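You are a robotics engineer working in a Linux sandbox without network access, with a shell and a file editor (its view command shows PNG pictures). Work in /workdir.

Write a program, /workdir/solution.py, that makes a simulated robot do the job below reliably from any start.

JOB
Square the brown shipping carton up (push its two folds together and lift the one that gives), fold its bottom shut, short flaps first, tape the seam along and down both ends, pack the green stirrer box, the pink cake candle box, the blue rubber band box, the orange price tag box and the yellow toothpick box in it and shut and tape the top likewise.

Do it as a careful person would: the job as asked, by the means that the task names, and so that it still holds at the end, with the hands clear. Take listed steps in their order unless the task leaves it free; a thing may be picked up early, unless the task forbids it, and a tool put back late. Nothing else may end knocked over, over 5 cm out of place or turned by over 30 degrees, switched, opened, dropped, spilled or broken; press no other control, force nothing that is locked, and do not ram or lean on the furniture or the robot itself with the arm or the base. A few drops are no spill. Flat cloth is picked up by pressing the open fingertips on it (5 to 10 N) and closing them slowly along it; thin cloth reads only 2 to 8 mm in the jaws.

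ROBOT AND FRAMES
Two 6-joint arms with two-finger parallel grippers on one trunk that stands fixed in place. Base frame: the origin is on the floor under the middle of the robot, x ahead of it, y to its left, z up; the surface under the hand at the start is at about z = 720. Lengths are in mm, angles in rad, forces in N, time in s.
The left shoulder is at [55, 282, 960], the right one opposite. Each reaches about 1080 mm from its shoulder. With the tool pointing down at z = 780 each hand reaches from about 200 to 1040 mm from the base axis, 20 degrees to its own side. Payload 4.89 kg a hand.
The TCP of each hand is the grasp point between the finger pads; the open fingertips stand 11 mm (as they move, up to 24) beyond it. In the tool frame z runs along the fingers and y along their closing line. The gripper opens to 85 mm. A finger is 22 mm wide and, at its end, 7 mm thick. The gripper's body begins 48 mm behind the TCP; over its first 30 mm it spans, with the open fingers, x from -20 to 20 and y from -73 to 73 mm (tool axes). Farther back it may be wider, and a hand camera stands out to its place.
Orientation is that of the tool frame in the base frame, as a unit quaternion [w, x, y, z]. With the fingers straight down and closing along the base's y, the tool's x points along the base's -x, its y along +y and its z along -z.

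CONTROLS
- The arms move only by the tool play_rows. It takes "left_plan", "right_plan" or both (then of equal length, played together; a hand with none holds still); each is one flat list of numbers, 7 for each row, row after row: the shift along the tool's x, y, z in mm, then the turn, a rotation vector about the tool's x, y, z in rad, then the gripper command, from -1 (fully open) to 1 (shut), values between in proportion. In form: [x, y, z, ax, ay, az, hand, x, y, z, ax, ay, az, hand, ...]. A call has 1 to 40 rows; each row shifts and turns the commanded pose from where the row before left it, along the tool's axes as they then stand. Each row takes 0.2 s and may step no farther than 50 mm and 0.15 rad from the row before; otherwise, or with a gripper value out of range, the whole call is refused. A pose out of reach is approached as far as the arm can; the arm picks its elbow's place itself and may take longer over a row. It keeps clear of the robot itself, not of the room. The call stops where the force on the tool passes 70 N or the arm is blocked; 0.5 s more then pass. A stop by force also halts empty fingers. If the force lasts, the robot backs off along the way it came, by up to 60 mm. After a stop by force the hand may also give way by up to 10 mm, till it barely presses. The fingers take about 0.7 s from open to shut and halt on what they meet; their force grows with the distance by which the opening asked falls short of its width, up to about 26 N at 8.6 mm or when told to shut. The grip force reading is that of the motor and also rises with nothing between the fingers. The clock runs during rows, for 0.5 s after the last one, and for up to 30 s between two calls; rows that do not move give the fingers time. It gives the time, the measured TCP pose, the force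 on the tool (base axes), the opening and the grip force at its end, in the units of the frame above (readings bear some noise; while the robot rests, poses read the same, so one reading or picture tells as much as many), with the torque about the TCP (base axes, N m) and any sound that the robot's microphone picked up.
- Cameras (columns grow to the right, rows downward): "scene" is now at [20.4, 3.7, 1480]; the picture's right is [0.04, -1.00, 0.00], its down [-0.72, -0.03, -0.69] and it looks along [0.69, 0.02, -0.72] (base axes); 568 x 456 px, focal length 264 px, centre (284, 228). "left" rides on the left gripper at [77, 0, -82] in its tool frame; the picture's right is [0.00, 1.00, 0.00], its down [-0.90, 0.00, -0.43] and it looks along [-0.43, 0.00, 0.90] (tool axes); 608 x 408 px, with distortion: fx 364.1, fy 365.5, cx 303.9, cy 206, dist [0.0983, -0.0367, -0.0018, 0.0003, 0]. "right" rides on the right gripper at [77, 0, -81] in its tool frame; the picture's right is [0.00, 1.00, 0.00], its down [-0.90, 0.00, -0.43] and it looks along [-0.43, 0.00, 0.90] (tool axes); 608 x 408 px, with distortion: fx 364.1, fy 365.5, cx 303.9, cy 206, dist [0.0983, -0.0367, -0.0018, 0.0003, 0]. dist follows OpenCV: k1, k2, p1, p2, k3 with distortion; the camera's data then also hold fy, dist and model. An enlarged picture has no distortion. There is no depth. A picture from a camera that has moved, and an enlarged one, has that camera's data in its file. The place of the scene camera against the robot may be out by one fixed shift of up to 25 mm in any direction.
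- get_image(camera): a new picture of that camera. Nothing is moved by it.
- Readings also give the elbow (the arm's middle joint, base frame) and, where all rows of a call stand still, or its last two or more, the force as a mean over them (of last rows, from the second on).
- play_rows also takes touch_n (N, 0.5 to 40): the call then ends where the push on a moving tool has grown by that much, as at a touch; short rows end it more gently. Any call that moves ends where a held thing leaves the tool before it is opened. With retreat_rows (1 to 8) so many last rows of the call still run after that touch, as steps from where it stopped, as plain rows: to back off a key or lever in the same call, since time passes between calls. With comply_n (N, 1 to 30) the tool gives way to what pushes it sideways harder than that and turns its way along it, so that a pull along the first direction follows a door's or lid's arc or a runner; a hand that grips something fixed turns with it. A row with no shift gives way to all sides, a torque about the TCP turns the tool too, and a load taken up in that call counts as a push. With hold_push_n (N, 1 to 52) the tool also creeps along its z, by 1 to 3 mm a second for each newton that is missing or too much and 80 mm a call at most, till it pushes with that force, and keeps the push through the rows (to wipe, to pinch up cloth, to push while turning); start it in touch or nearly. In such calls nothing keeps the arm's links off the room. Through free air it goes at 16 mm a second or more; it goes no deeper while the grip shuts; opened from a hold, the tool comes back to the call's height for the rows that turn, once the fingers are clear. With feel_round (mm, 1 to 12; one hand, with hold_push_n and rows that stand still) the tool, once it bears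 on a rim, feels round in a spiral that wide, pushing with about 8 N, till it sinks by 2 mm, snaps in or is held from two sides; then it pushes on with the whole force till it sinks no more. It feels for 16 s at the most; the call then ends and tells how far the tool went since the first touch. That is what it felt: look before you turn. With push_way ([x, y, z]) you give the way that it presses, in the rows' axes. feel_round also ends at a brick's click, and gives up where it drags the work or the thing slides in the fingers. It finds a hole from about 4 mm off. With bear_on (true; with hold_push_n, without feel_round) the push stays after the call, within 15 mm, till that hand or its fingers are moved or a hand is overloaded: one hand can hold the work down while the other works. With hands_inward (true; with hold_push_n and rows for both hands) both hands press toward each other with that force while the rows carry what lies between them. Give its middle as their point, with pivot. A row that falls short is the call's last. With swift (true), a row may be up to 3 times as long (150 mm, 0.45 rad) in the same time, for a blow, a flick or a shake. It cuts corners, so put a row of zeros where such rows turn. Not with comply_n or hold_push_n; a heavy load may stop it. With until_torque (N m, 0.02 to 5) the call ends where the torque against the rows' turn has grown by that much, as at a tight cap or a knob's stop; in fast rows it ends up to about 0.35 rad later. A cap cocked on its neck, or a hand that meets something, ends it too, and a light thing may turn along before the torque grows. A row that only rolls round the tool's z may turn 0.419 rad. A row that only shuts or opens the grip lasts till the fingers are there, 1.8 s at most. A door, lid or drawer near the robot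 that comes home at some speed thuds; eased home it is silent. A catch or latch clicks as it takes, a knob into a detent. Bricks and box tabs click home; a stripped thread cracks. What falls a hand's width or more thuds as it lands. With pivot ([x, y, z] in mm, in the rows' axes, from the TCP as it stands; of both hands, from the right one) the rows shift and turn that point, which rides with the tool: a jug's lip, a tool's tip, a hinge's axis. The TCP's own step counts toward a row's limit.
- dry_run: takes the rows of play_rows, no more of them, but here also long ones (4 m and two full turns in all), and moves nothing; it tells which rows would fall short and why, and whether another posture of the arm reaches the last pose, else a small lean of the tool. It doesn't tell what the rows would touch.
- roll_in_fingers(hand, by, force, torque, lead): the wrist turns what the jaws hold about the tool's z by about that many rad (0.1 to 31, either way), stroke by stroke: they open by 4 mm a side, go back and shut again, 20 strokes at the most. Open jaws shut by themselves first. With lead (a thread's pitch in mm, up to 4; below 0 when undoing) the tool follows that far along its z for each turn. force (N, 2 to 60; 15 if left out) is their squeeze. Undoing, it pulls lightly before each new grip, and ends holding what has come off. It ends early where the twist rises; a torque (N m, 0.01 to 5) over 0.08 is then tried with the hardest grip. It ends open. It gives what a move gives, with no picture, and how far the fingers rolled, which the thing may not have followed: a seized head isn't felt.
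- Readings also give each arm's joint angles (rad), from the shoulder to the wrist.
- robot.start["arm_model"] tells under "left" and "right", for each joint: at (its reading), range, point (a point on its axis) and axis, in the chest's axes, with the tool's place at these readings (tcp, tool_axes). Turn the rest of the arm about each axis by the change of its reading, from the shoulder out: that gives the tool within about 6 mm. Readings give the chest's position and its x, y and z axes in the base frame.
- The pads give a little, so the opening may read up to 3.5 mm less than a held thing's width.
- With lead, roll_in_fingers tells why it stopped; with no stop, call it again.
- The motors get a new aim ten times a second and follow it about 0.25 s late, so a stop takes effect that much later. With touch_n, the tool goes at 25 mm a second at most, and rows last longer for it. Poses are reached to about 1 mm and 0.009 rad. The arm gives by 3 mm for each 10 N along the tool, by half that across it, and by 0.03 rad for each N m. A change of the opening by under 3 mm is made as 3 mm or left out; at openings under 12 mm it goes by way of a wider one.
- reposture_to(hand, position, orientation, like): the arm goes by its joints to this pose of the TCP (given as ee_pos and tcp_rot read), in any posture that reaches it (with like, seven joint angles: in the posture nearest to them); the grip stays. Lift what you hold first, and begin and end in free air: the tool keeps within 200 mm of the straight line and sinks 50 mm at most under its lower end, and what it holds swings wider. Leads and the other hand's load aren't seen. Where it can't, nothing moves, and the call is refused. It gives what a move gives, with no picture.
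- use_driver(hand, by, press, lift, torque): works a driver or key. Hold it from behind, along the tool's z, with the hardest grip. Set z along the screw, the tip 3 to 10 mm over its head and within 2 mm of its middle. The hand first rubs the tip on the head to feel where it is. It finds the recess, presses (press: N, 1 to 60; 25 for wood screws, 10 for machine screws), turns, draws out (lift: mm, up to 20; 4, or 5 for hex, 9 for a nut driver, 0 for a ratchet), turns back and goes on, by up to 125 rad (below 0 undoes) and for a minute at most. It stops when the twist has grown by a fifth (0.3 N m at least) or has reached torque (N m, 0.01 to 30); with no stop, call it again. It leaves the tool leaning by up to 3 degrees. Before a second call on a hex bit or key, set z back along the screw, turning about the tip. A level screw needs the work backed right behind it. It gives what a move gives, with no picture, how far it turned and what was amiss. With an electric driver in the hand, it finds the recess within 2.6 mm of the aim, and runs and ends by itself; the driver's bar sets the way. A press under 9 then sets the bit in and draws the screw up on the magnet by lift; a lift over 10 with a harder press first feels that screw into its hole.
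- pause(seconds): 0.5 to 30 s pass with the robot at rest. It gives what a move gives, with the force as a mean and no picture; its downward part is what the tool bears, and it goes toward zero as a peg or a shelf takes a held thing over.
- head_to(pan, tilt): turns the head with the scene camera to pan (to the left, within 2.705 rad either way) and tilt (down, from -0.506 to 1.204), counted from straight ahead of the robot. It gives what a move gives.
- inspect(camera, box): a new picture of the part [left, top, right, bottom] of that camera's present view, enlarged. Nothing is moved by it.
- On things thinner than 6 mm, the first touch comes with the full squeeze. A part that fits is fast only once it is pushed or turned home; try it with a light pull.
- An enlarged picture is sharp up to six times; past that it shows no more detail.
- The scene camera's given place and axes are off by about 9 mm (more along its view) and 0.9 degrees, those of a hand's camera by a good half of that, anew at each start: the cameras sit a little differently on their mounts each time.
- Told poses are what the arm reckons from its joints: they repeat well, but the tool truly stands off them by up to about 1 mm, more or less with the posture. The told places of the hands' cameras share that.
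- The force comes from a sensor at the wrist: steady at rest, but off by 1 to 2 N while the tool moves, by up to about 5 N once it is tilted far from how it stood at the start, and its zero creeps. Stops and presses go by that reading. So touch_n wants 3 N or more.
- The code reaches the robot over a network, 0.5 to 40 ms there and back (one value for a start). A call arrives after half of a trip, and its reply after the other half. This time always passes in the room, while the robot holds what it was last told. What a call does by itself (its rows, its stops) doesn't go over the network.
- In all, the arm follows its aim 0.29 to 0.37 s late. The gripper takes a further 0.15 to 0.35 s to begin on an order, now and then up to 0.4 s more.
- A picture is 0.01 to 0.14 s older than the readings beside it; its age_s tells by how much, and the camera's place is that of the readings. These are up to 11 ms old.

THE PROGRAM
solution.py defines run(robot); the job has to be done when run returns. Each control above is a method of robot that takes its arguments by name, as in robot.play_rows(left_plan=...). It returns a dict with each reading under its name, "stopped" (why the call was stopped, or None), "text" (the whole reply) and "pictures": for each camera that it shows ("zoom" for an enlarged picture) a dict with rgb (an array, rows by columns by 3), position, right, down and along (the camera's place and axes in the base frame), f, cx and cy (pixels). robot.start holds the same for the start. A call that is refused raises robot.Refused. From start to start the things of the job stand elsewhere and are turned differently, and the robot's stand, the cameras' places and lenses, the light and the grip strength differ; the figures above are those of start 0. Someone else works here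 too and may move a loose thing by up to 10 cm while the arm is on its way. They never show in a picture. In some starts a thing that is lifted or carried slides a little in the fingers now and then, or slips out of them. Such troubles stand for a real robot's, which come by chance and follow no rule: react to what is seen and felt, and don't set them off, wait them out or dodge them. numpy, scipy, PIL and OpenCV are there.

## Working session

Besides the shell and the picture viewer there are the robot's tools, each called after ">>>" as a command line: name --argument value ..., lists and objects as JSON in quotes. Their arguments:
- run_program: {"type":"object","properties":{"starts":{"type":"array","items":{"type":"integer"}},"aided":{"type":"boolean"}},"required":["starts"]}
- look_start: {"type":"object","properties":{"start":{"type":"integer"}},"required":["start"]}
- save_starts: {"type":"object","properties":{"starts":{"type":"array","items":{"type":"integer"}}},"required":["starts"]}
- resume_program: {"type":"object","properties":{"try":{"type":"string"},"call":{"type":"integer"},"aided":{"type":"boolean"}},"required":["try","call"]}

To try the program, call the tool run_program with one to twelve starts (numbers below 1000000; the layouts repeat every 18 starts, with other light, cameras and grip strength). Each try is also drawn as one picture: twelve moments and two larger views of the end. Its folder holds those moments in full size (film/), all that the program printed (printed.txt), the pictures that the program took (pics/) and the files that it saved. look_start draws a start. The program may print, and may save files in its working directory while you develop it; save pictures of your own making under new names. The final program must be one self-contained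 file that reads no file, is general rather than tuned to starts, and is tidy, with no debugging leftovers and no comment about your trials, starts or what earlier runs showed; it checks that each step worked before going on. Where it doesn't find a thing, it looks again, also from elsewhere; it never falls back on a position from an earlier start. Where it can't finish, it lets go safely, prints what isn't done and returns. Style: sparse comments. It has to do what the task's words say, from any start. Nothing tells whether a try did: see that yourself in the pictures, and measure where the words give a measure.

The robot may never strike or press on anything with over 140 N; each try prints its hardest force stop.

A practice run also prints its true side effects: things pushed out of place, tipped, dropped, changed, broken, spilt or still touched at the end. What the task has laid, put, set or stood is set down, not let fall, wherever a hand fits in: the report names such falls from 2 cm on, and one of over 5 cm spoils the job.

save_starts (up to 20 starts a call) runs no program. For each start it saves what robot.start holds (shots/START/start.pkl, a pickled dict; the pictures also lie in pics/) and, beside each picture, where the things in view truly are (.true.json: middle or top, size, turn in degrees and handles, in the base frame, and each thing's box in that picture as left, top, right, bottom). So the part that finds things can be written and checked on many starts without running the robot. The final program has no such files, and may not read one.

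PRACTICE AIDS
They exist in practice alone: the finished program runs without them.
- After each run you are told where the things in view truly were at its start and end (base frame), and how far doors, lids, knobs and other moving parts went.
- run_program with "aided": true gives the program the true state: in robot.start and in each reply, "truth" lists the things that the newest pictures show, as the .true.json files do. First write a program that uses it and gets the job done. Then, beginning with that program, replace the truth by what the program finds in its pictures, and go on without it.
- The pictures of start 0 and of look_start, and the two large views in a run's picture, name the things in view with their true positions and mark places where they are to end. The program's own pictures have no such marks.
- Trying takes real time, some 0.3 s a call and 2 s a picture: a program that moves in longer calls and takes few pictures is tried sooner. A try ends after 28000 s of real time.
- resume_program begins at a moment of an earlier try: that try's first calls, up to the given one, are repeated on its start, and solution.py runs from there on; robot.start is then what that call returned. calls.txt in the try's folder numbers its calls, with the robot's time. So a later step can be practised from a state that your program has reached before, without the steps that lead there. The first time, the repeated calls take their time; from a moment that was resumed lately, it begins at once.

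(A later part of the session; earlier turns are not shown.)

View /tmp/m.png

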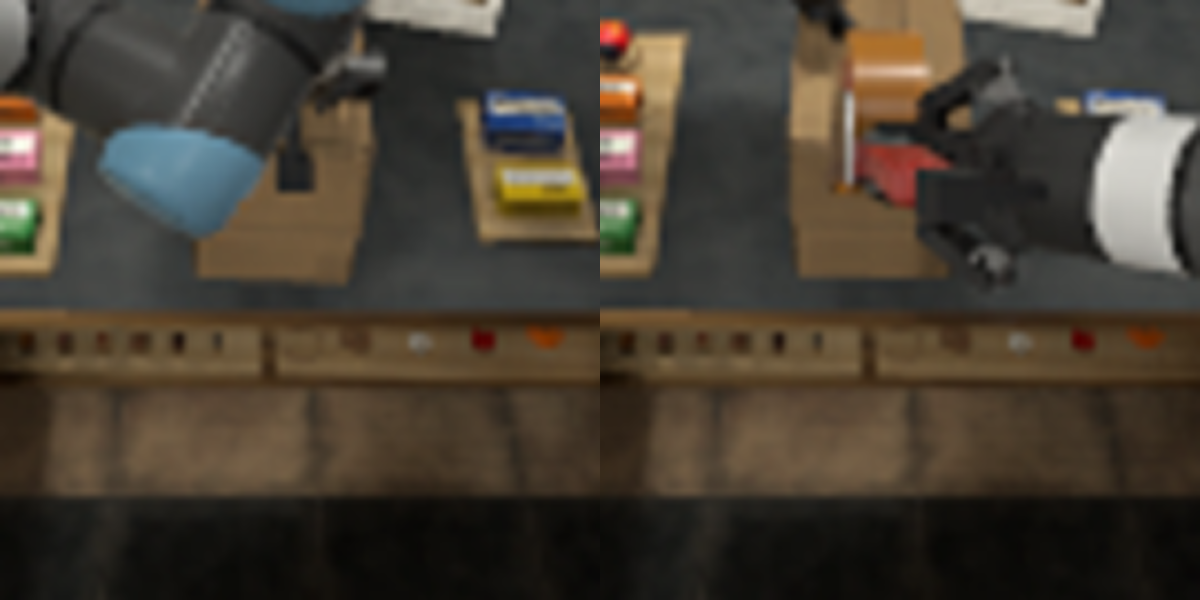

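```bash
cd /workdir && ls && ls dev runs && wc -l dev/*.py
```

```text
dev
pics
runs
shots
solution.py
start0
dev:
base.py
cam.py
check.py
core.py
e.py
e_flaps.py
e_flip.py
e_sq.py
fake.py
job.py
kin.py
last.sh
main.py
mont.py
off.py
truth.py
x1.py

runs:
002_start0
003_start0
004_start0
005_start0
006_start0
007_start0
008_start0
009_start0
010_start0
010_start18
011_start0
011_start13
012_start0
013_start13
014_start0
015_start0
016_start0
016_start4
017_start0
017_start4
018_start0
018_start4
019_start0
019_start4
020_start0
   72 dev/base.py
   32 dev/cam.py
   27 dev/check.py
  165 dev/core.py
   37 dev/e.py
  122 dev/e_flaps.py
   95 dev/e_flip.py
   63 dev/e_sq.py
   53 dev/fake.py
  366 dev/job.py
   36 dev/kin.py
   37 dev/main.py
   12 dev/mont.py
    5 dev/off.py
   48 dev/truth.py
   31 dev/x1.py
 1201 total
```

```bash
cd /workdir && cat dev/core.py
```

```text
import re

import cv2
import numpy as np
from scipy.optimize import least_squares, minimize
from scipy.spatial.transform import Rotation

HANDS = ('left', 'right')
SIDE = {'left': 1, 'right': -1}
DOWN = np.diag([-1., 1., -1.])
OPEN, SHUT = 85., 0.


class Trouble(Exception):
    pass


def V(*a):
    return np.array(a, float)


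def Rx(deg):
    return Rotation.from_euler('x', deg, degrees=True).as_matrix()


def Ry(deg):
    return Rotation.from_euler('y', deg, degrees=True).as_matrix()


def Rz(deg):
    return Rotation.from_euler('z', deg, degrees=True).as_matrix()


def sin(deg):
    return np.sin(np.radians(deg))


def cos(deg):
    return np.cos(np.radians(deg))


def wrap(deg, period=180):
    return (deg + period / 2) % period - period / 2


UP = V(0, 0, 1)


def reach(gap):
    """How far the fingertips stand beyond the TCP at this opening."""
    return 23.7 - 57.15 * (0.9936 - np.sqrt(1 - (gap / 114.3 - 0.113) ** 2))


def tip_at(point, R, gap, x=0., y=0.):
    """The pose that puts the point (x, y) of the fingertips' plane on the given point."""
    return point - R @ V(x, y, reach(gap)), R, gap


def flat_side(hand, lean=0.):
    """Fingers down, closing along x, camera outward, leaning outward."""
    return Rx(-SIDE[hand] * lean) @ Rz(-90 * SIDE[hand]) @ DOWN


def looking_at(point, R, distance):
    """The pose with these axes whose camera looks at the point."""
    return point - R @ (V(77, 0, -82) + distance * V(-0.43, 0, 0.9)), R


def shifted(pose, by):
    return (pose[0] + by,) + tuple(pose[1:])


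class Arms:
    """Straight-line moves of both hands. A pose is (position, axes, opening)."""

    def __init__(self, robot):
        self.robot = robot
        self.now = robot.start if 'left_ee_pos' in robot.start else robot.pause(seconds=0.5)
        self.aim = {h: self.pose(h) + (min(self.gap(h), OPEN),) for h in HANDS}

    def pose(self, hand):
        w, x, y, z = self.now[hand + '_tcp_rot']
        return V(*self.now[hand + '_ee_pos']), Rotation.from_quat([x, y, z, w]).as_matrix()

    def force(self, hand):
        return V(*self.now[hand + '_contact_force'])

    def gap(self, hand):
        return self.now[hand + '_finger_gap']

    def lag(self, hand):
        return self.pose(hand)[0] - self.aim[hand][0]

    def rest(self, seconds=0.5):
        self.now = self.robot.pause(seconds=seconds)

    def play(self, paths, **options):
        """Plays one pose a row; returns why it stopped, or None."""
        count, first = len(next(iter(paths.values()))), 0
        while first < count:
            plans, last = {}, min(count, first + 40)
            for hand, path in paths.items():
                (p, R, _), rows = self.aim[hand], []
                for p1, R1, gap in path[first:last]:
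                    rows += [*R.T @ (p1 - p), *Rotation.from_matrix(R.T @ R1).as_rotvec(), 1 - 2 * gap / OPEN]
                    p, R = p1, R1
                plans[hand + '_plan'] = [round(float(v), 5) for v in rows]
                self.aim[hand] = path[last - 1]
            self.now = self.robot.play_rows(**plans, **options)
            why = self.now['stopped']
            if why:
                row = re.search(r'row (\d+)', why)
                self.row = first + (int(row.group(1)) if row else 1) - 1
                for hand, path in paths.items():
                    self.aim[hand] = self.pose(hand) + (path[min(self.row, count - 1)][2],)
                return why
            first = last

    def rows(self, ways, step, turn):
        at = {h: self.aim[h] for h in ways}
        paths = {h: [] for h in ways}
        for i in range(max(map(len, ways.values()))):
            goal = {h: (tuple(w[min(i, len(w) - 1)]) + at[h][len(w[min(i, len(w) - 1)]):]) for h, w in ways.items()}
            spin = {h: Rotation.from_matrix(at[h][1].T @ goal[h][1]).as_rotvec() for h in ways}
            n = max(max(np.linalg.norm(goal[h][0] - at[h][0]) / step, np.linalg.norm(spin[h]) / turn) for h in ways)
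            n = max(1, int(np.ceil(n)))
            for h in ways:
                paths[h] += [(at[h][0] + (goal[h][0] - at[h][0]) * k / n,
                              at[h][1] @ Rotation.from_rotvec(spin[h] * k / n).as_matrix(), goal[h][2])
                             for k in range(1, n + 1)]
            at = goal
        return paths

    def move(self, left=None, right=None, step=45., turn=0.14, touch=None):
        """Goes through the poses (a short tuple keeps the rest). With touch, returns whether it touched."""
        ways = {h: w if isinstance(w, list) else [w] for h, w in zip(HANDS, (left, right)) if w is not None}
        paths = self.rows(ways, step, turn)
        for _ in range(6):
            why = self.play(paths, **({'touch_n': touch} if touch else {}))
            if not why:
                break
            if 'left the tool' in why:
                paths = self.rows({h: path[self.row:] or path[-1:] for h, path in paths.items()}, 48, 0.145)
            elif touch and 'as much as was asked' in why:
                return True
            else:
                raise Trouble(why)
        for hand in ways:
            if np.linalg.norm(self.lag(hand)) > 25:
                self.aim[hand] = self.pose(hand) + self.aim[hand][2:]
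                raise Trouble('the %s hand fell short of its aim' % hand)
        return False

    def go(self, hand, way, **options):
        return self.move(**{hand: way}, **options)

    def by(self, hand, shift):
        return (self.aim[hand][0] + shift,)

    def grip(self, hand, gap):
        self.play({hand: [self.aim[hand][:2] + (gap,)]})

    def settle(self, **poses):
        """Takes up the arms' give, so that loaded hands truly stand at these poses."""
        self.move(**{h: shifted(p, -np.clip(self.lag(h), -8, 8)) for h, p in poses.items()}, step=4)
```

```bash
cd /workdir && cat dev/job.py
```

```text
# The carton: half length and width to the middle of the card, which is 2 * SKIN thick.
HALF_X, HALF_Y, SKIN, FLAP = 106.75, 71.75, 1.75, 70.
SHORT_HINGE, LONG_HINGE = 47., 51.  # from the middle of the walls
OPEN_END, SHUT_END = LONG_HINGE + FLAP, LONG_HINGE + SKIN

FOOT = 90.

GOODS = {'green': (118, 45, 30), 'pink': (100, 50, 26), 'blue': (75, 52, 34),
         'orange': (82, 40, 28), 'yellow': (75, 42, 30)}

# The gun's frame: x along the handle toward the roller, z up as it lies.
ROLLER, ROLLER_R = V(141.5, -49, 0), 12.
GUN_GRIP, GUN_AXES = V(-50, -18, 2), Ry(-45) @ DOWN


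class Frame:
    def __init__(self, origin, yaw):
        self.o, self.yaw, self.R = V(*origin), yaw, Rz(yaw)

    def __call__(self, x, y, z=0.):
        return self.o + self.R @ V(x, y, z)

    def local(self, point):
        return self.R.T @ (point - self.o)


def on_flap(angle, radius, lean=0.):
    """(inward, up) from the hinge of a fingertip that pushes a flap's outer face; 0 degrees is upright."""
    if angle >= -lean:
        return V(radius * sin(angle) - SKIN * cos(angle), radius * cos(angle) + SKIN * sin(angle))
    return on_flap(angle, FLAP, -angle) + (FLAP - radius) * V(sin(lean), -cos(lean))


def arc(start, end, step=8.):
    return np.linspace(start, end, int(np.ceil(abs(end - start) / step)) + 1)[1:]


class Job:
    def __init__(self, robot):
        self.arms = Arms(robot)
        self.eyes = Eyes(robot, self.arms)
        self.table = 720.

    def park(self, *hands):
        """Fingers down beside the carton: the way between postures that lie half a turn apart."""
        self.arms.move(**{h: (V(self.edge + 90, self.lane + SIDE[h] * 240, self.table + 260), DOWN) for h in hands or HANDS})

    # ---- squaring up

    def slide_flat(self, flat, goal):
        a = self.arms
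        grip = lambda f, z: tip_at(f(0, 0, z), f.R @ DOWN, OPEN)
        a.move(right=[grip(flat, 120), grip(flat, 22)])
        if not a.move(right=grip(flat, 2), step=5, touch=4):
            raise Trouble('the flat carton is not under the hand')
        z = a.aim['right'][0][2] - reach(OPEN) - self.table - 5
        a.move(right=[grip(flat, z), grip(goal, z)], step=14, turn=0.04)
        a.move(right=grip(goal, 60))

    def square(self, flat):
        a = self.arms

        def fold(hand, y, z, lean):
            x, gap = (-4, 44.) if hand == 'left' else (-32, SHUT)
            return tip_at(flat(x, y, z), flat.R @ flat_side(hand, lean), gap, -11)

        a.move(left=[fold('left', 179, 90, 2), fold('left', 179, 18, 2)],
               right=[fold('right', -183, 90, -1), fold('right', -183, 18, -1)])
        a.move(left=fold('left', 179, -4, 2), step=4, touch=3)
        floor = a.pose('left')[0][2] - fold('left', 179, 0.5, 2)[0][2]
        log('floor', floor)
        a.move(left=fold('left', 179, floor + 3.5, 2), right=fold('right', -183, floor + 1.2, -1), step=8)

        def opened(angle):
            """The hands at the two folds, with the left wall pair standing at this angle."""
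            foot = V(np.interp(angle, [0, 20, 80], [-35, -35, FOOT]), 3.5)
            high, low = foot + 210 * V(cos(angle), sin(angle)), foot - V(140, 0)
            span = np.linalg.norm(high - low)
            press = max(5., span - 328) / 2
            high = high + (low - high) / span * press
            lean = np.interp(angle, [0, 30, 100], [-1, -1, 42])
            lift = 1.2 + 22 * max(0., sin(lean))
            slack = 3.5 * sin(angle) - min(press, np.interp(angle, [40, 90], [12, 1])) + lift * max(0., -cos(angle))
            return fold('left', high[0], floor + high[1], 2), fold('right', low[0] - slack, floor + lift, lean)

        a.move(*opened(0), step=3)
        log('push', a.force('left'), a.force('right'))
        for angles in (arc(0, 12, 2), arc(12, 40, 4), arc(40, 100, 5)):
            a.move(*map(list, zip(*map(opened, angles))), step=20)
            log('opened', angles[-1], a.force('left'), a.force('right'), note(self))

        def on_top(angle, above):
            point = flat(-4, FOOT + 210 * cos(angle) - 62, floor + 3.5 + 210 * sin(angle) + above)
            return tip_at(point, flat.R @ flat_side('right', 32), 44., 11)

        a.move(right=[fold('right', -110, 60, 36), fold('right', -150, 230, 32), on_top(100, 40), on_top(100, 14)])
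        log('alone', a.force('left'), note(self))
        if not a.move(right=on_top(100, -8), step=3, touch=3):
            raise Trouble('the carton did not stand up')
        top = (a.aim['right'][0] - on_top(100, 0)[0])[2]
        a.move(right=on_top(100, top - 3), step=3)
        log('top', top, a.force('left'), a.force('right'), note(self))
        a.move(left=[a.by('left', V(0, 15, 5)), a.by('left', V(0, 70, 40))], step=20)
        log('right alone', a.force('right'), note(self))
        bent = lambda angle: on_top(angle, top - np.interp(angle, [100, 125], [3, 1]))
        a.move(right=[bent(t) for t in arc(100, 116, 4)])
        log('over', a.force('right'), note(self))
        a.move(right=[bent(t) for t in arc(116, 134, 4)])
        log('over', a.force('right'), note(self))
        a.rest(8)
        a.move(right=[bent(t) for t in arc(134, 86, 4)])
        log('back', a.force('right'), note(self))
        a.move(right=[on_top(84, 10), on_top(84, 50)], step=10)
        self.park()
        log('rest', note(self))
        return Frame(flat(0, FOOT - 55, HALF_X + SKIN), flat.yaw)

    # ---- turning over

    def tumble(self, start, goal, below, ahead, roll=-45):
        """Takes the carton between both hands and turns it by a quarter, its near end going up."""
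        a = self.arms

        def palms(frame, roll, half):
            poses = []
            for s in (1, -1):
                out, up = V(0, s, 0), Ry(roll) @ UP
                z, x = -cos(30) * out - sin(30) * up, -sin(30) * out + cos(30) * up
                poses.append(tip_at(frame(0, s * half), frame.R @ np.array([x, np.cross(z, x), z]).T, 50., 11))
            return poses

        def both(*poses, **options):
            a.move(*map(list, zip(*poses)), **options)

        raised = lambda f, z: Frame(f.o + z * UP, f.yaw)
        hold = HALF_Y + SKIN - 4
        both(palms(raised(start, 110), roll / 2, 120), palms(start, roll, 100))
        both(palms(start, roll, hold), step=6)
        log('squeeze', a.force('left'), a.force('right'))
        way = []
        for t in np.r_[0, arc(0, 90, 7.5)]:
            o = start.o + (goal.o - start.o) * t / 90
            o[2] = self.table + below * cos(t) + ahead * sin(t) + 8
            way.append(palms(Frame(o, start.yaw + (goal.yaw - start.yaw) * t / 90), t + roll, hold))
        both(*way, step=30)
        log('turned', a.force('left'), a.force('right'))
        both(palms(raised(goal, -0.5), 90 + roll, hold), step=3)
        both(palms(goal, 90 + roll, 85), step=6)
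        both(palms(raised(goal, 100), 10, 120))
        log('tumbled', note(self))

    # ---- flaps

    def spread(self, box):
        """Bends the long flaps outward, which makes room for the hands' cameras."""
        a = self.arms

        def inside(angle, radius=50., clear=0.):
            out, up = on_flap(angle, radius) - V(clear, 0)
            return [tip_at(box(0, SIDE[h] * (HALF_Y + out), LONG_HINGE + up), box.R @ flat_side(h, 22), SHUT, 11)
                    for h in HANDS]

        def both(*poses, **options):
            a.move(*map(list, zip(*poses)), **options)

        both(inside(0, 130, 0), inside(0, 90, 16), inside(0, 50, 16))
        both(*map(inside, arc(0, 100)), step=15)
        log('spread', a.force('left'), a.force('right'), note(self))
        both(*map(inside, arc(100, 40, 10)), inside(15, 130))
        log('spread', note(self))

    def gather(self, box):
        """Brings the spread long flaps upright again."""
        a = self.arms

        def outside(angle, clear=0.):
            inward, up = on_flap(angle, 58) - V(clear, 0)
            return [tip_at(box(0, SIDE[h] * (HALF_Y - inward), LONG_HINGE + up), box.R @ flat_side(h, 3), SHUT, -11)
                    for h in HANDS]

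        def both(*poses, **options):
            a.move(*map(list, zip(*poses)), **options)

        both([shifted(p, 90 * UP) for p in outside(-65, 12)], outside(-65, 12))
        both(*map(outside, arc(-65, 6)), step=12)
        log('gather', a.force('left'), a.force('right'), note(self))
        a.rest(4)
        both(*map(outside, arc(6, -45, 10)), [shifted(p, 80 * UP) for p in outside(-45, 12)])
        log('gathered', note(self))

    def shut(self, box, long_start):
        """Folds the short flaps, then the long ones; ends with the left hand holding both long flaps down."""
        a = self.arms

        def near(angle, radius=62., clear=0.):
            inward, up = on_flap(angle, radius) - V(clear, 0)
            return tip_at(box(inward - HALF_X, 34, SHORT_HINGE + up), box.R @ flat_side('left', 12), OPEN, 11, -OPEN / 2)

        def far(angle, radius=44., clear=0.):
            inward, up = on_flap(angle, radius) - V(clear, 0)
            return tip_at(box(HALF_X - inward, -40, SHORT_HINGE + up), box.R @ flat_side('right', 12), SHUT, 11, 6.5)

        def backing(angle, radius=48., clear=0.):
            inward, up = on_flap(angle, radius) - V(clear, 0)
            return tip_at(box(inward - HALF_X, -5, SHORT_HINGE + up), box.R @ Ry(-42) @ DOWN, 54., -11)

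        a.move(left=[shifted(backing(0, 90, 50), V(0, 120, 0)), backing(0, 60, 40), backing(0, 48, 16)],
               right=[shifted(far(0, 100), V(-40, -160, 0)), shifted(far(0, 50, 20), V(0, -100, 0)), far(0, 44, 20)])
        log('ready', note(self))
        a.move(left=[backing(t) for t in np.r_[0, arc(0, 48)]], right=[far(t) for t in np.r_[0, arc(0, 48)]], step=10)
        log('half', a.force('left'), a.force('right'), note(self))
        a.move(right=[far(t) for t in arc(48, 94)], step=15)
        log('far', a.force('left'), a.force('right'), note(self))
        a.move(left=[backing(t) for t in arc(48, 8, 10)] + [backing(0, 110, 20), near(0, 125, 10), near(0, 52, 10)])
        log('again', a.force('left'), a.force('right'), note(self))
        a.move(left=[near(t, np.interp(t, [0, 48], [52, 62])) for t in arc(0, 90, 7)], step=15)
        log('near', a.force('left'), a.force('right'), note(self))
        a.move(right=[far(94, 44), shifted(far(90), V(0, -5, 95))], left=shifted(near(90), -3.5 * UP))
        log('short', a.force('left'), a.lag('left'), note(self))

        def right_flap(angle, press):
            """The fingers' end bears on the flap's top edge, which keeps the carton from sliding away."""
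            lean = np.clip(33 - angle, 22, 55)
            radius = np.interp(angle, [50, 90], [FLAP, 50])
            touch = min(11, (FLAP - radius) / sin(angle + lean)) if angle + lean < 90 else -11
            off = SKIN + touch * cos(angle + lean)
            inward, up = radius * sin(angle) - off * cos(angle), radius * cos(angle) + off * sin(angle)
            R = box.R @ flat_side('right', lean)
            return tip_at(box(30, inward - HALF_Y, LONG_HINGE + up) + press * R[:, 2], R, SHUT)

        start = right_flap(long_start, -30)
        a.move(right=[(V(*start[0][:2], box.o[2] + OPEN_END + 70), start[1]), start, right_flap(long_start, -8)])
        a.move(right=right_flap(long_start, 3.5), step=3)
        log('edge', a.force('left'), a.force('right'), note(self))
        for angles in (arc(long_start, 20, 5), arc(20, 50, 6), arc(50, 90, 6)):
            a.move(right=[right_flap(t, 3.5) for t in angles], step=15)
            log('right flap', a.force('left'), a.force('right'), note(self))
        a.move(right=a.by('right', -3.5 * UP), step=3)
        log('right flap', a.force('left'), a.force('right'), note(self))

        def left_flap(angle, clear=0.):
            inward, up = on_flap(angle, np.interp(angle, [20, 80], [58, 45])) - V(clear, 0)
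            return tip_at(box(-80, HALF_Y - inward, LONG_HINGE + up), box.R @ Ry(-30) @ DOWN, 54., 11, 27)

        start = left_flap(long_start, 14)
        a.move(left=[a.by('left', V(0, 8, 100)), (V(*start[0][:2], box.o[2] + OPEN_END + 45), *start[1:]), start])
        log('left ready', a.force('left'), a.force('right'), note(self))
        a.move(left=[left_flap(t) for t in arc(long_start, 40)], step=15)
        log('left half', a.force('left'), a.force('right'), note(self))
        a.move(left=[left_flap(t) for t in arc(40, 90)] + [shifted(left_flap(90), -6 * UP)], step=15)
        log('left down', a.force('left'), a.force('right'), note(self))
        a.move(right=a.by('right', V(0, -50, 70)))
        log('left flap', a.force('left'), a.lag('left'), note(self))
        self.eyes.check_shut()

    # ---- the tape gun

    def take_gun(self):
        a = self.arms
        a.move(right=looking_at(self.short(40, -150), DOWN, 400) + (OPEN,))
        gun = self.eyes.gun()
        yaw = max(gun.yaw - 15, min(gun.yaw, -7))
        p, R = gun(*GUN_GRIP), Rz(yaw) @ GUN_AXES
        a.move(right=[(p + V(-30, 80, 130), R, 60.), (p + V(-30, 0, 55),)])
        a.move(right=(p,), step=20)
        a.grip('right', SHUT)
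        log('gun', a.gap('right'), a.force('right'))
        self.gun_place = p, R
        a.move(right=[(p + V(0, 0, 50),), (p + V(0, 70, 80),), (p + V(0, 120, 230),)], step=30)

    def put_gun(self):
        a = self.arms
        p, R = self.gun_place
        a.move(right=[(p + V(0, 130, 230), R), (p + V(0, 70, 80),), (p + V(0, 0, 50),), (p + V(0, 0, 15),)])
        a.move(right=(p + V(0, 0, -6),), step=3, touch=4)
        log('gun down', a.aim['right'][0] - p)
        a.grip('right', 60.)
        a.move(right=[(p + V(-30, 0, 55),), (p + V(-30, 80, 130),), (p + V(-30, 150, 200), DOWN)])

    def tape(self, box):
        a = self.arms
        end, top, depth = HALF_X + SKIN + ROLLER_R, SHUT_END + ROLLER_R, SHUT_END - 62

        def gun(x, z, lean):
            axes = box.R @ Ry(90 - lean) @ Rx(90)
            return box(x, 0, z) + axes @ (GUN_GRIP - ROLLER), axes @ GUN_AXES, SHUT

        def feel(x, z, lean, into):
            """Touches a face with the roller; returns the free force and how far inward the face lay."""
            point = V(x, z)
            a.move(right=gun(*point - 12 * into, lean), step=20)
            free = a.force('right')
            if not a.move(right=gun(*point + 14 * into, lean), step=3, touch=3):
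                raise Trouble('the roller met no carton')
            moved = box.R.T @ (a.aim['right'][0] - gun(x, z, lean)[0])
            return free, moved[[0, 2]] @ into

        def roll(stations, into, free, off, force):
            for x, z, lean in stations:
                a.move(right=gun(*V(x, z) + off * into, lean), step=8)
                push = -(box.R.T @ (a.force('right') - free))[[0, 2]] @ into
                log('  roll %.0f %.0f off %.1f push %.1f gap %.1f' % (x, z, off, push, a.gap('right')), a.force('left'))
                off += np.clip((force - push) / 3, -2, 2)
            return off

        over = gun(end + 14, top + 40, 5)
        a.move(right=[shifted(over, V(0, -150, 0)), over, gun(end + 14, depth, 5)])
        free, far = feel(end, depth, 5, V(-1, 0))
        far = roll([(end, z, 5) for z in (depth, depth + 20, depth + 40, SHUT_END - 2)], V(-1, 0), free, far + 2.5, 5)
        corner = end - ROLLER_R - far + 2.5
        a.move(right=[gun(corner + 12 * cos(t), SHUT_END + 12 * sin(t), 5) for t in (30, 60)] + [gun(corner - 3, top + 6, 5)], step=5)
        a.move(right=gun(corner - 3, top - 10, 5), step=3, touch=3)
        down = -(a.aim['right'][0] - gun(0, top, 5)[0])[2] + 2
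        down = roll([(corner - x, top, 5) for x in (3, 30, 65, 100, 135)], V(0, -1), free, down, 7)
        a.move(left=[a.by('left', V(-15, 0, 40)), (box(-60, 170, SHUT_END + 90), box.R @ flat_side('left', 25))])
        down = roll([(corner - x, top, t) for x, t in ((160, 20), (185, 35), (212, 50))], V(0, -1), free, down, 7)
        hold = lambda z: tip_at(box(45, 35, SHUT_END + z), box.R @ flat_side('left', 25), 54., 11)
        a.move(left=[hold(50), hold(10)])
        a.move(left=hold(-10), step=3, touch=4)
        a.move(left=a.by('left', -4.5 * UP), step=3)
        near = corner - 2 * (HALF_X + SKIN)
        a.move(right=[gun(near - 13 * cos(t), SHUT_END - down + 13 * sin(t), 50) for t in (60, 30)] + [gun(near - 20, SHUT_END - 6, 50)], step=5)
        free, off = feel(near - ROLLER_R, SHUT_END - 6, 50, V(1, 0))
        roll([(near - ROLLER_R, z, 50) for z in (SHUT_END - 6, depth + 40, depth + 20, depth)], V(1, 0), free, off + 2, 5)
        a.move(right=gun(near - 35, depth, 45), step=8)
        away = gun(near - 45, top + 40, 20)
        a.move(right=[away, shifted(away, V(40, -170, 0))], left=[a.by('left', V(0, 10, 30)), a.by('left', V(-40, 170, 100))])
        log('taped', note(self))

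    # ---- packing

    def pack(self, box):
        floor = -SHUT_END + 4 * SKIN + 0.5
        for name, hand, enter, sweep, x, z in (('green', 'left', 38, None, 38, floor), ('pink', 'left', -30, 14, -38, floor),
                                               ('blue', 'right', 0, -13, 0, floor - 4), ('orange', 'left', 36, None, 36, floor + 30),
                                               ('yellow', 'right', -36, None, -36, floor + 30)):
            self.pack_one(box, name, hand, enter, sweep, x, z)

    def pack_one(self, box, name, hand, enter, sweep, x, z):
        a = self.arms
        length, width, height = GOODS[name]
        high = box.o[2] + OPEN_END + 45
        board = self.long if hand == 'left' else self.short
        a.go(hand, (V(*board.o[:2], high + 40), flat_side(hand)))
        thing = self.eyes.thing(name, hand)
        R = Rz(wrap(thing.yaw + 90 - 30 * SIDE[hand]) + 30 * SIDE[hand]) @ flat_side(hand)
        bite = height / 2 - 17
        p = tip_at(thing(0, 0, bite), R, width)[0]
        a.go(hand, [(p + 110 * UP, R, width + 24.), (p + 40 * UP,)])
        a.go(hand, (p,), step=15)
        a.grip(hand, SHUT)
        log(name, 'gap', a.gap(hand))
        place = lambda x, above: tip_at(box(x, 0, z + height / 2 + bite + above), box.R @ flat_side(hand), width)[:2]
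        over = V(*place(min(enter, 0), 0)[0][:2], high), place(0, 0)[1]
        a.go(hand, [(V(*p[:2], high),), over])
        a.go(hand, place(enter, 14), step=25)
        if sweep is not None:
            a.go(hand, [place(enter, 7), place(sweep, 7), place(x, 7)], step=8)
        a.go(hand, place(x, -10), step=3, touch=3)
        log(name, 'down', a.aim[hand][0] - place(x, 0)[0], a.force(hand))
        a.grip(hand, width + 9.)
        a.go(hand, [a.by(hand, 30 * UP), over], step=30)
        a.go(hand, (box(-20, SIDE[hand] * 250, OPEN_END + 80),))
        log(name, note(self, name))
```

```bash
cd /workdir && cat dev/truth.py dev/main.py dev/x1.py dev/check.py dev/last.sh
```

```text
np.set_printoptions(precision=1, suppress=True, linewidth=200)
BOX=[215,140,385,290]
def log(*a): print('%.0f'%JOB.arms.now['t'],*a)
REC=[]
def dump():
    import pickle; pickle.dump(REC,open('rec.pkl','wb'))
def truth(robot,cam='scene',tag=None,box=None):
    r=robot.inspect(camera='scene',box=box or BOX) if cam=='scene' else robot.get_image(camera=cam)
    T=r.get('truth',[]); T=T['things'] if isinstance(T,dict) else T
    if tag and 'pictures' in r:
        p=dict(next(iter(r['pictures'].values()))); p['rgb']=cv2.imencode('.png',p['rgb'])[1]
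        REC.append(dict(tag=tag,cam=cam,pic=p,truth=T,t=JOB.arms.now['t'],poses={h:JOB.arms.pose(h) for h in HANDS}))
    return {t['name'].replace('brown shipping ',''):t for t in T}
def note(job,*names):
    T=truth(job.arms.robot,tag='note'); s=[]
    if 'carton inside' in T: s.append('in %s y%.0f'%([int(v) for v in T['carton inside']['top']],T['carton inside']['yaw']))
    for k,t in T.items():
        if 'now' in t and (abs(t['now'])>4) and k not in('carton right wall','carton back wall'): s.append('%s %.0f'%(''.join(w[0] for w in k.split()[1:]),t['now']))
        if any(n in k for n in names): s.append('%s %s y%.0f t%s'%(k[:6],[int(v) for v in t['centre']],t['yaw'],t['tilt']))
    return '| '+'; '.join(s)
class Eyes:
    def __init__(s,robot,arms):
        s.robot=robot; T=robot.start.get('truth',[]); T=T['things'] if isinstance(T,dict) else T
        s.gun0=([t for t in T if 'gun' in t['name']]+[{'centre':[758,-478,749],'yaw':8}])[0]
        if robot.start.get('t',1)==0: robot.head_to(pan=0.,tilt=0.8)
    def find(s,name,*cams):
        for c in cams:
            for k,t in truth(s.robot,c,tag=name).items():
                if (k==name if name=='carton' else name in k): return t
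        raise Trouble('no '+name)
    def flat(s):
        t=s.find('carton','scene','left','right'); f=Frame(t['centre'][:2]+[720],t['yaw']+90); return Frame(f(0,-70),f.yaw)
    def gun(s):
        try: t=s.find('gun','right')
        except Trouble: t=s.gun0
        log('gun at',t['centre'],t['yaw'])
        return Frame(t['centre'],t['yaw'])
    def thing(s,name,hand):
        t=s.find(name,hand,'scene'); return Frame(t['centre'],t['yaw'])
    def box(s,z):
        t=s.find('inside','scene'); return Frame(t['top'][:2]+[z],wrap(t['yaw']))
    def flap(s):
        return s.find('back top flap','scene')['now']
    def check_shut(s):
        T=truth(s.robot); a=[t['now'] for k,t in T.items() if 'flap' in k and k.split()[1] in('front','back') and t['centre'][2]>800]
        if a and min(a)<70: raise Trouble('not shut')


def run(robot):
    global JOB
    JOB=j=Job(robot); a=j.arms; e=j.eyes
    try:
        a.move(left=(V(560,400,1000),DOWN,OPEN),right=(V(560,-480,1000),DOWN,OPEN))
        truth(robot,tag='wide',box=[150,110,450,330])
        t=e.find('long goods','scene','left'); j.long=Frame(t['centre'],t['yaw']+90)
        t=e.find('short goods','scene','right'); j.short=Frame(t['centre'],t['yaw']+90)
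        j.edge=j.long.o[0]-199; j.lane=max(-118,(j.long.o[1]-75+j.short.o[1]+55)/2)
        a.move(left=looking_at(j.long(0,-60),DOWN,380),right=looking_at(j.short(20,40),DOWN,380))
        for h in HANDS: truth(robot,h,tag='v1')
        a.move(left=looking_at(j.long(-30,-40),flat_side('left'),380),right=looking_at(j.short(-30,40),flat_side('right'),380))
        for h in HANDS: truth(robot,h,tag='v2')
        corner=j.short(-90,55); y=max(corner[1],j.short(50,55)[1])+179
        goal=Frame((corner[0]+12,y,720),0)
        for i in range(3):
            flat=e.flat(); d=goal.o-flat.o; log('flat',d,flat.yaw)
            if abs(d[0])<5 and abs(d[1])<3 and abs(flat.yaw)<1.5: break
            j.slide_flat(flat,Frame(goal.o+d*0.08,-0.2*flat.yaw))
        tube=j.square(e.flat())
        x=np.clip(700,j.edge+100,j.edge+140); y=j.lane
        at=lambda z:Frame((x,y,720+z),0)
        j.tumble(tube,at(OPEN_END),HALF_X+SKIN,OPEN_END)
        j.park(); box=e.box(720+OPEN_END); log('box',box.o,box.yaw,x,y)
        if abs(box.yaw)>10 or abs(box.o[1]-y)>30: raise Trouble('lost')
        j.shut(box,0); j.take_gun(); j.tape(box); j.put_gun()
        j.park(); j.tumble(e.box(720+OPEN_END),at(HALF_X+SKIN),OPEN_END,HALF_X+SKIN)
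        j.tumble(at(HALF_X+SKIN),at(SHUT_END),HALF_X+SKIN,SHUT_END,-60); j.park()
        j.spread(e.box(720+SHUT_END))
        j.pack(e.box(720+SHUT_END))
        box=e.box(720+SHUT_END); log('box',box.o,box.yaw,x,y)
        j.gather(box); j.shut(e.box(720+SHUT_END),e.flap()); j.take_gun(); j.tape(box); j.put_gun()
    except Trouble as t:
        import traceback; print(traceback.format_exc()[-900:]); note(j)
    dump(); print('\n'*5+' '*3000)


def run(robot):
    global JOB
    JOB=j=Job(robot); a=j.arms
    a.aim['right']=a.aim['right'][:2]+(SHUT,); a.aim['left']=(a.aim['left'][0]-3*UP,a.aim['left'][1],54.)
    box=Frame((695,-55,841),-2); top=SHUT_END+ROLLER_R
    def gun(x,z,lean):
        axes = box.R @ Ry(90 - lean) @ Rx(90)
        return box(x, 0, z) + axes @ (GUN_GRIP - ROLLER), axes @ GUN_AXES, SHUT
    def stroke(x0,x1,lean,force,tag):
        a.move(right=gun(x0,top+14,lean)); free=a.force('right')
        a.move(right=gun(x0,top-10,lean),step=3,touch=3); z=(a.aim['right'][0]-gun(0,0,lean)[0])[2]
        for i in range(3):
            z-=np.clip((force-(a.force('right')-free)[2])/2.6,-3,3); a.move(right=gun(x0,z,lean),step=3)
        f0=a.force('right')-free
        a.move(right=gun(x1,z,lean),step=6)
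        log(tag,'z %.1f true %.1f'%(z-top,z-top+a.lag('right')[2]),f0,a.force('right')-free,'L',a.force('left'),'gap',a.gap('right'),note(j))
        T=truth(robot,'left'); print('     ',[(k,t['centre'],t['yaw'],t['tilt']) for k,t in T.items() if 'gun' in k],[(k[:10],t['now']) for k,t in T.items() if 'now' in t])
        a.move(right=gun(x1,top+40,lean)); robot.get_image(camera='left')
    try:
        a.move(right=[shifted(gun(100,top+60,5),V(0,-150,0)),gun(100,top+60,5)])
        stroke(100,80,5,11,'a5 11N')
        stroke(75,55,22,7,'a22 7N')
        a.move(left=a.by('left',-4*UP),step=3)
        stroke(50,30,22,11,'a22 11N left hard')
        stroke(20,0,5,5,'a5 5N')
        stroke(-10,-30,5,3,'a5 3N')
    except Trouble as t:
        import traceback; print(traceback.format_exc()[-600:])
    print('\n'*5+' '*3000)
exec(open('/workdir/dev/fake.py').read())
src=''.join(open('/workdir/dev/%s.py'%f).read() for f in ('core','job','truth','main'))
open('/workdir/solution.py','w').write(src)
for n in map(int,sys.argv[1:]):
    F=Fake(n); T={}
    for f in glob.glob('/workdir/shots/%d/pics/*.true.json'%n):
        for t in json.load(open(f))['things']: T[t['name']]=t
    M={}; exec(compile(src,'job','exec'),M)
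    g=[t for k,t in T.items() if 'green' in k][0]
    T.setdefault('long goods board',{'centre':[g['centre'][0]+125,g['centre'][1],730],'yaw':-90})
    sh=T['short goods board']['centre']
    T.setdefault('red tape gun',{'centre':[sh[0]+50,sh[1]-170,749],'yaw':6})
    F.edge=T['long goods board']['centre'][0]-199; F.wall=T['red tape gun']['centre'][1]-205
    def find(s,name,*c):
        if 'flap' in name: return {'now':-25}
        if name=='inside':
            j=M['JOB']; return {'top':[np.clip(700,j.edge+100,j.edge+140),j.lane],'yaw':0}
        return [t for k,t in T.items() if (k=='brown shipping carton' if name=='carton' else name in k)][0]
    M['Eyes'].find=find; M['Eyes'].check_shut=lambda s:0; M['note']=lambda *a:''; M['truth']=M['dump']=lambda *a,**k:0; M['log']=lambda *a:None
    def sl(s,flat,goal,f=M['Job'].slide_flat):
        f(s,flat,goal); T['brown shipping carton']={'centre':list(goal(0,70)),'yaw':goal.yaw-90}
    M['Job'].slide_flat=sl; M['print']=lambda x:print(x.strip()) if x.strip() else None
    M['run'](F); G={}
    for (kind,h,fn),v in F.bad.items():
        k=(fn.split(':')[0],kind,h[0]); 
        if k not in G or v<G[k][0]: G[k]=(v,fn.split(':')[1])
    print(('== %d edge %d t %.0f: '%(n,F.edge,F.t)+'; '.join('%s:%s %s %s %.3g'%(k[0],v[1],k[1],k[2],v[0]) for k,v in G.items()))[:520])
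#!/bin/bash
# last.sh [cols width pattern] : print the newest try's log and make a montage of its pictures
cd /workdir; date +%T; d=${D:-$(ls -d runs/* | tail -1)}; echo $d; grep -v '^ *$' $d/printed.txt | sed 's/stop None //; s/the force on the tool changed by as much as was asked.*tool got/TOUCH/' | cut -c1-${CW:-420}; tail -1 $d/calls.txt
fs=$(ls $d/pics/*${3:-}.png | grep -v /000_ | tail -${N:-12})
[ -n "$fs" ] && python3 dev/mont.py /tmp/m.png ${1:-4} ${2:-380} $fs
```

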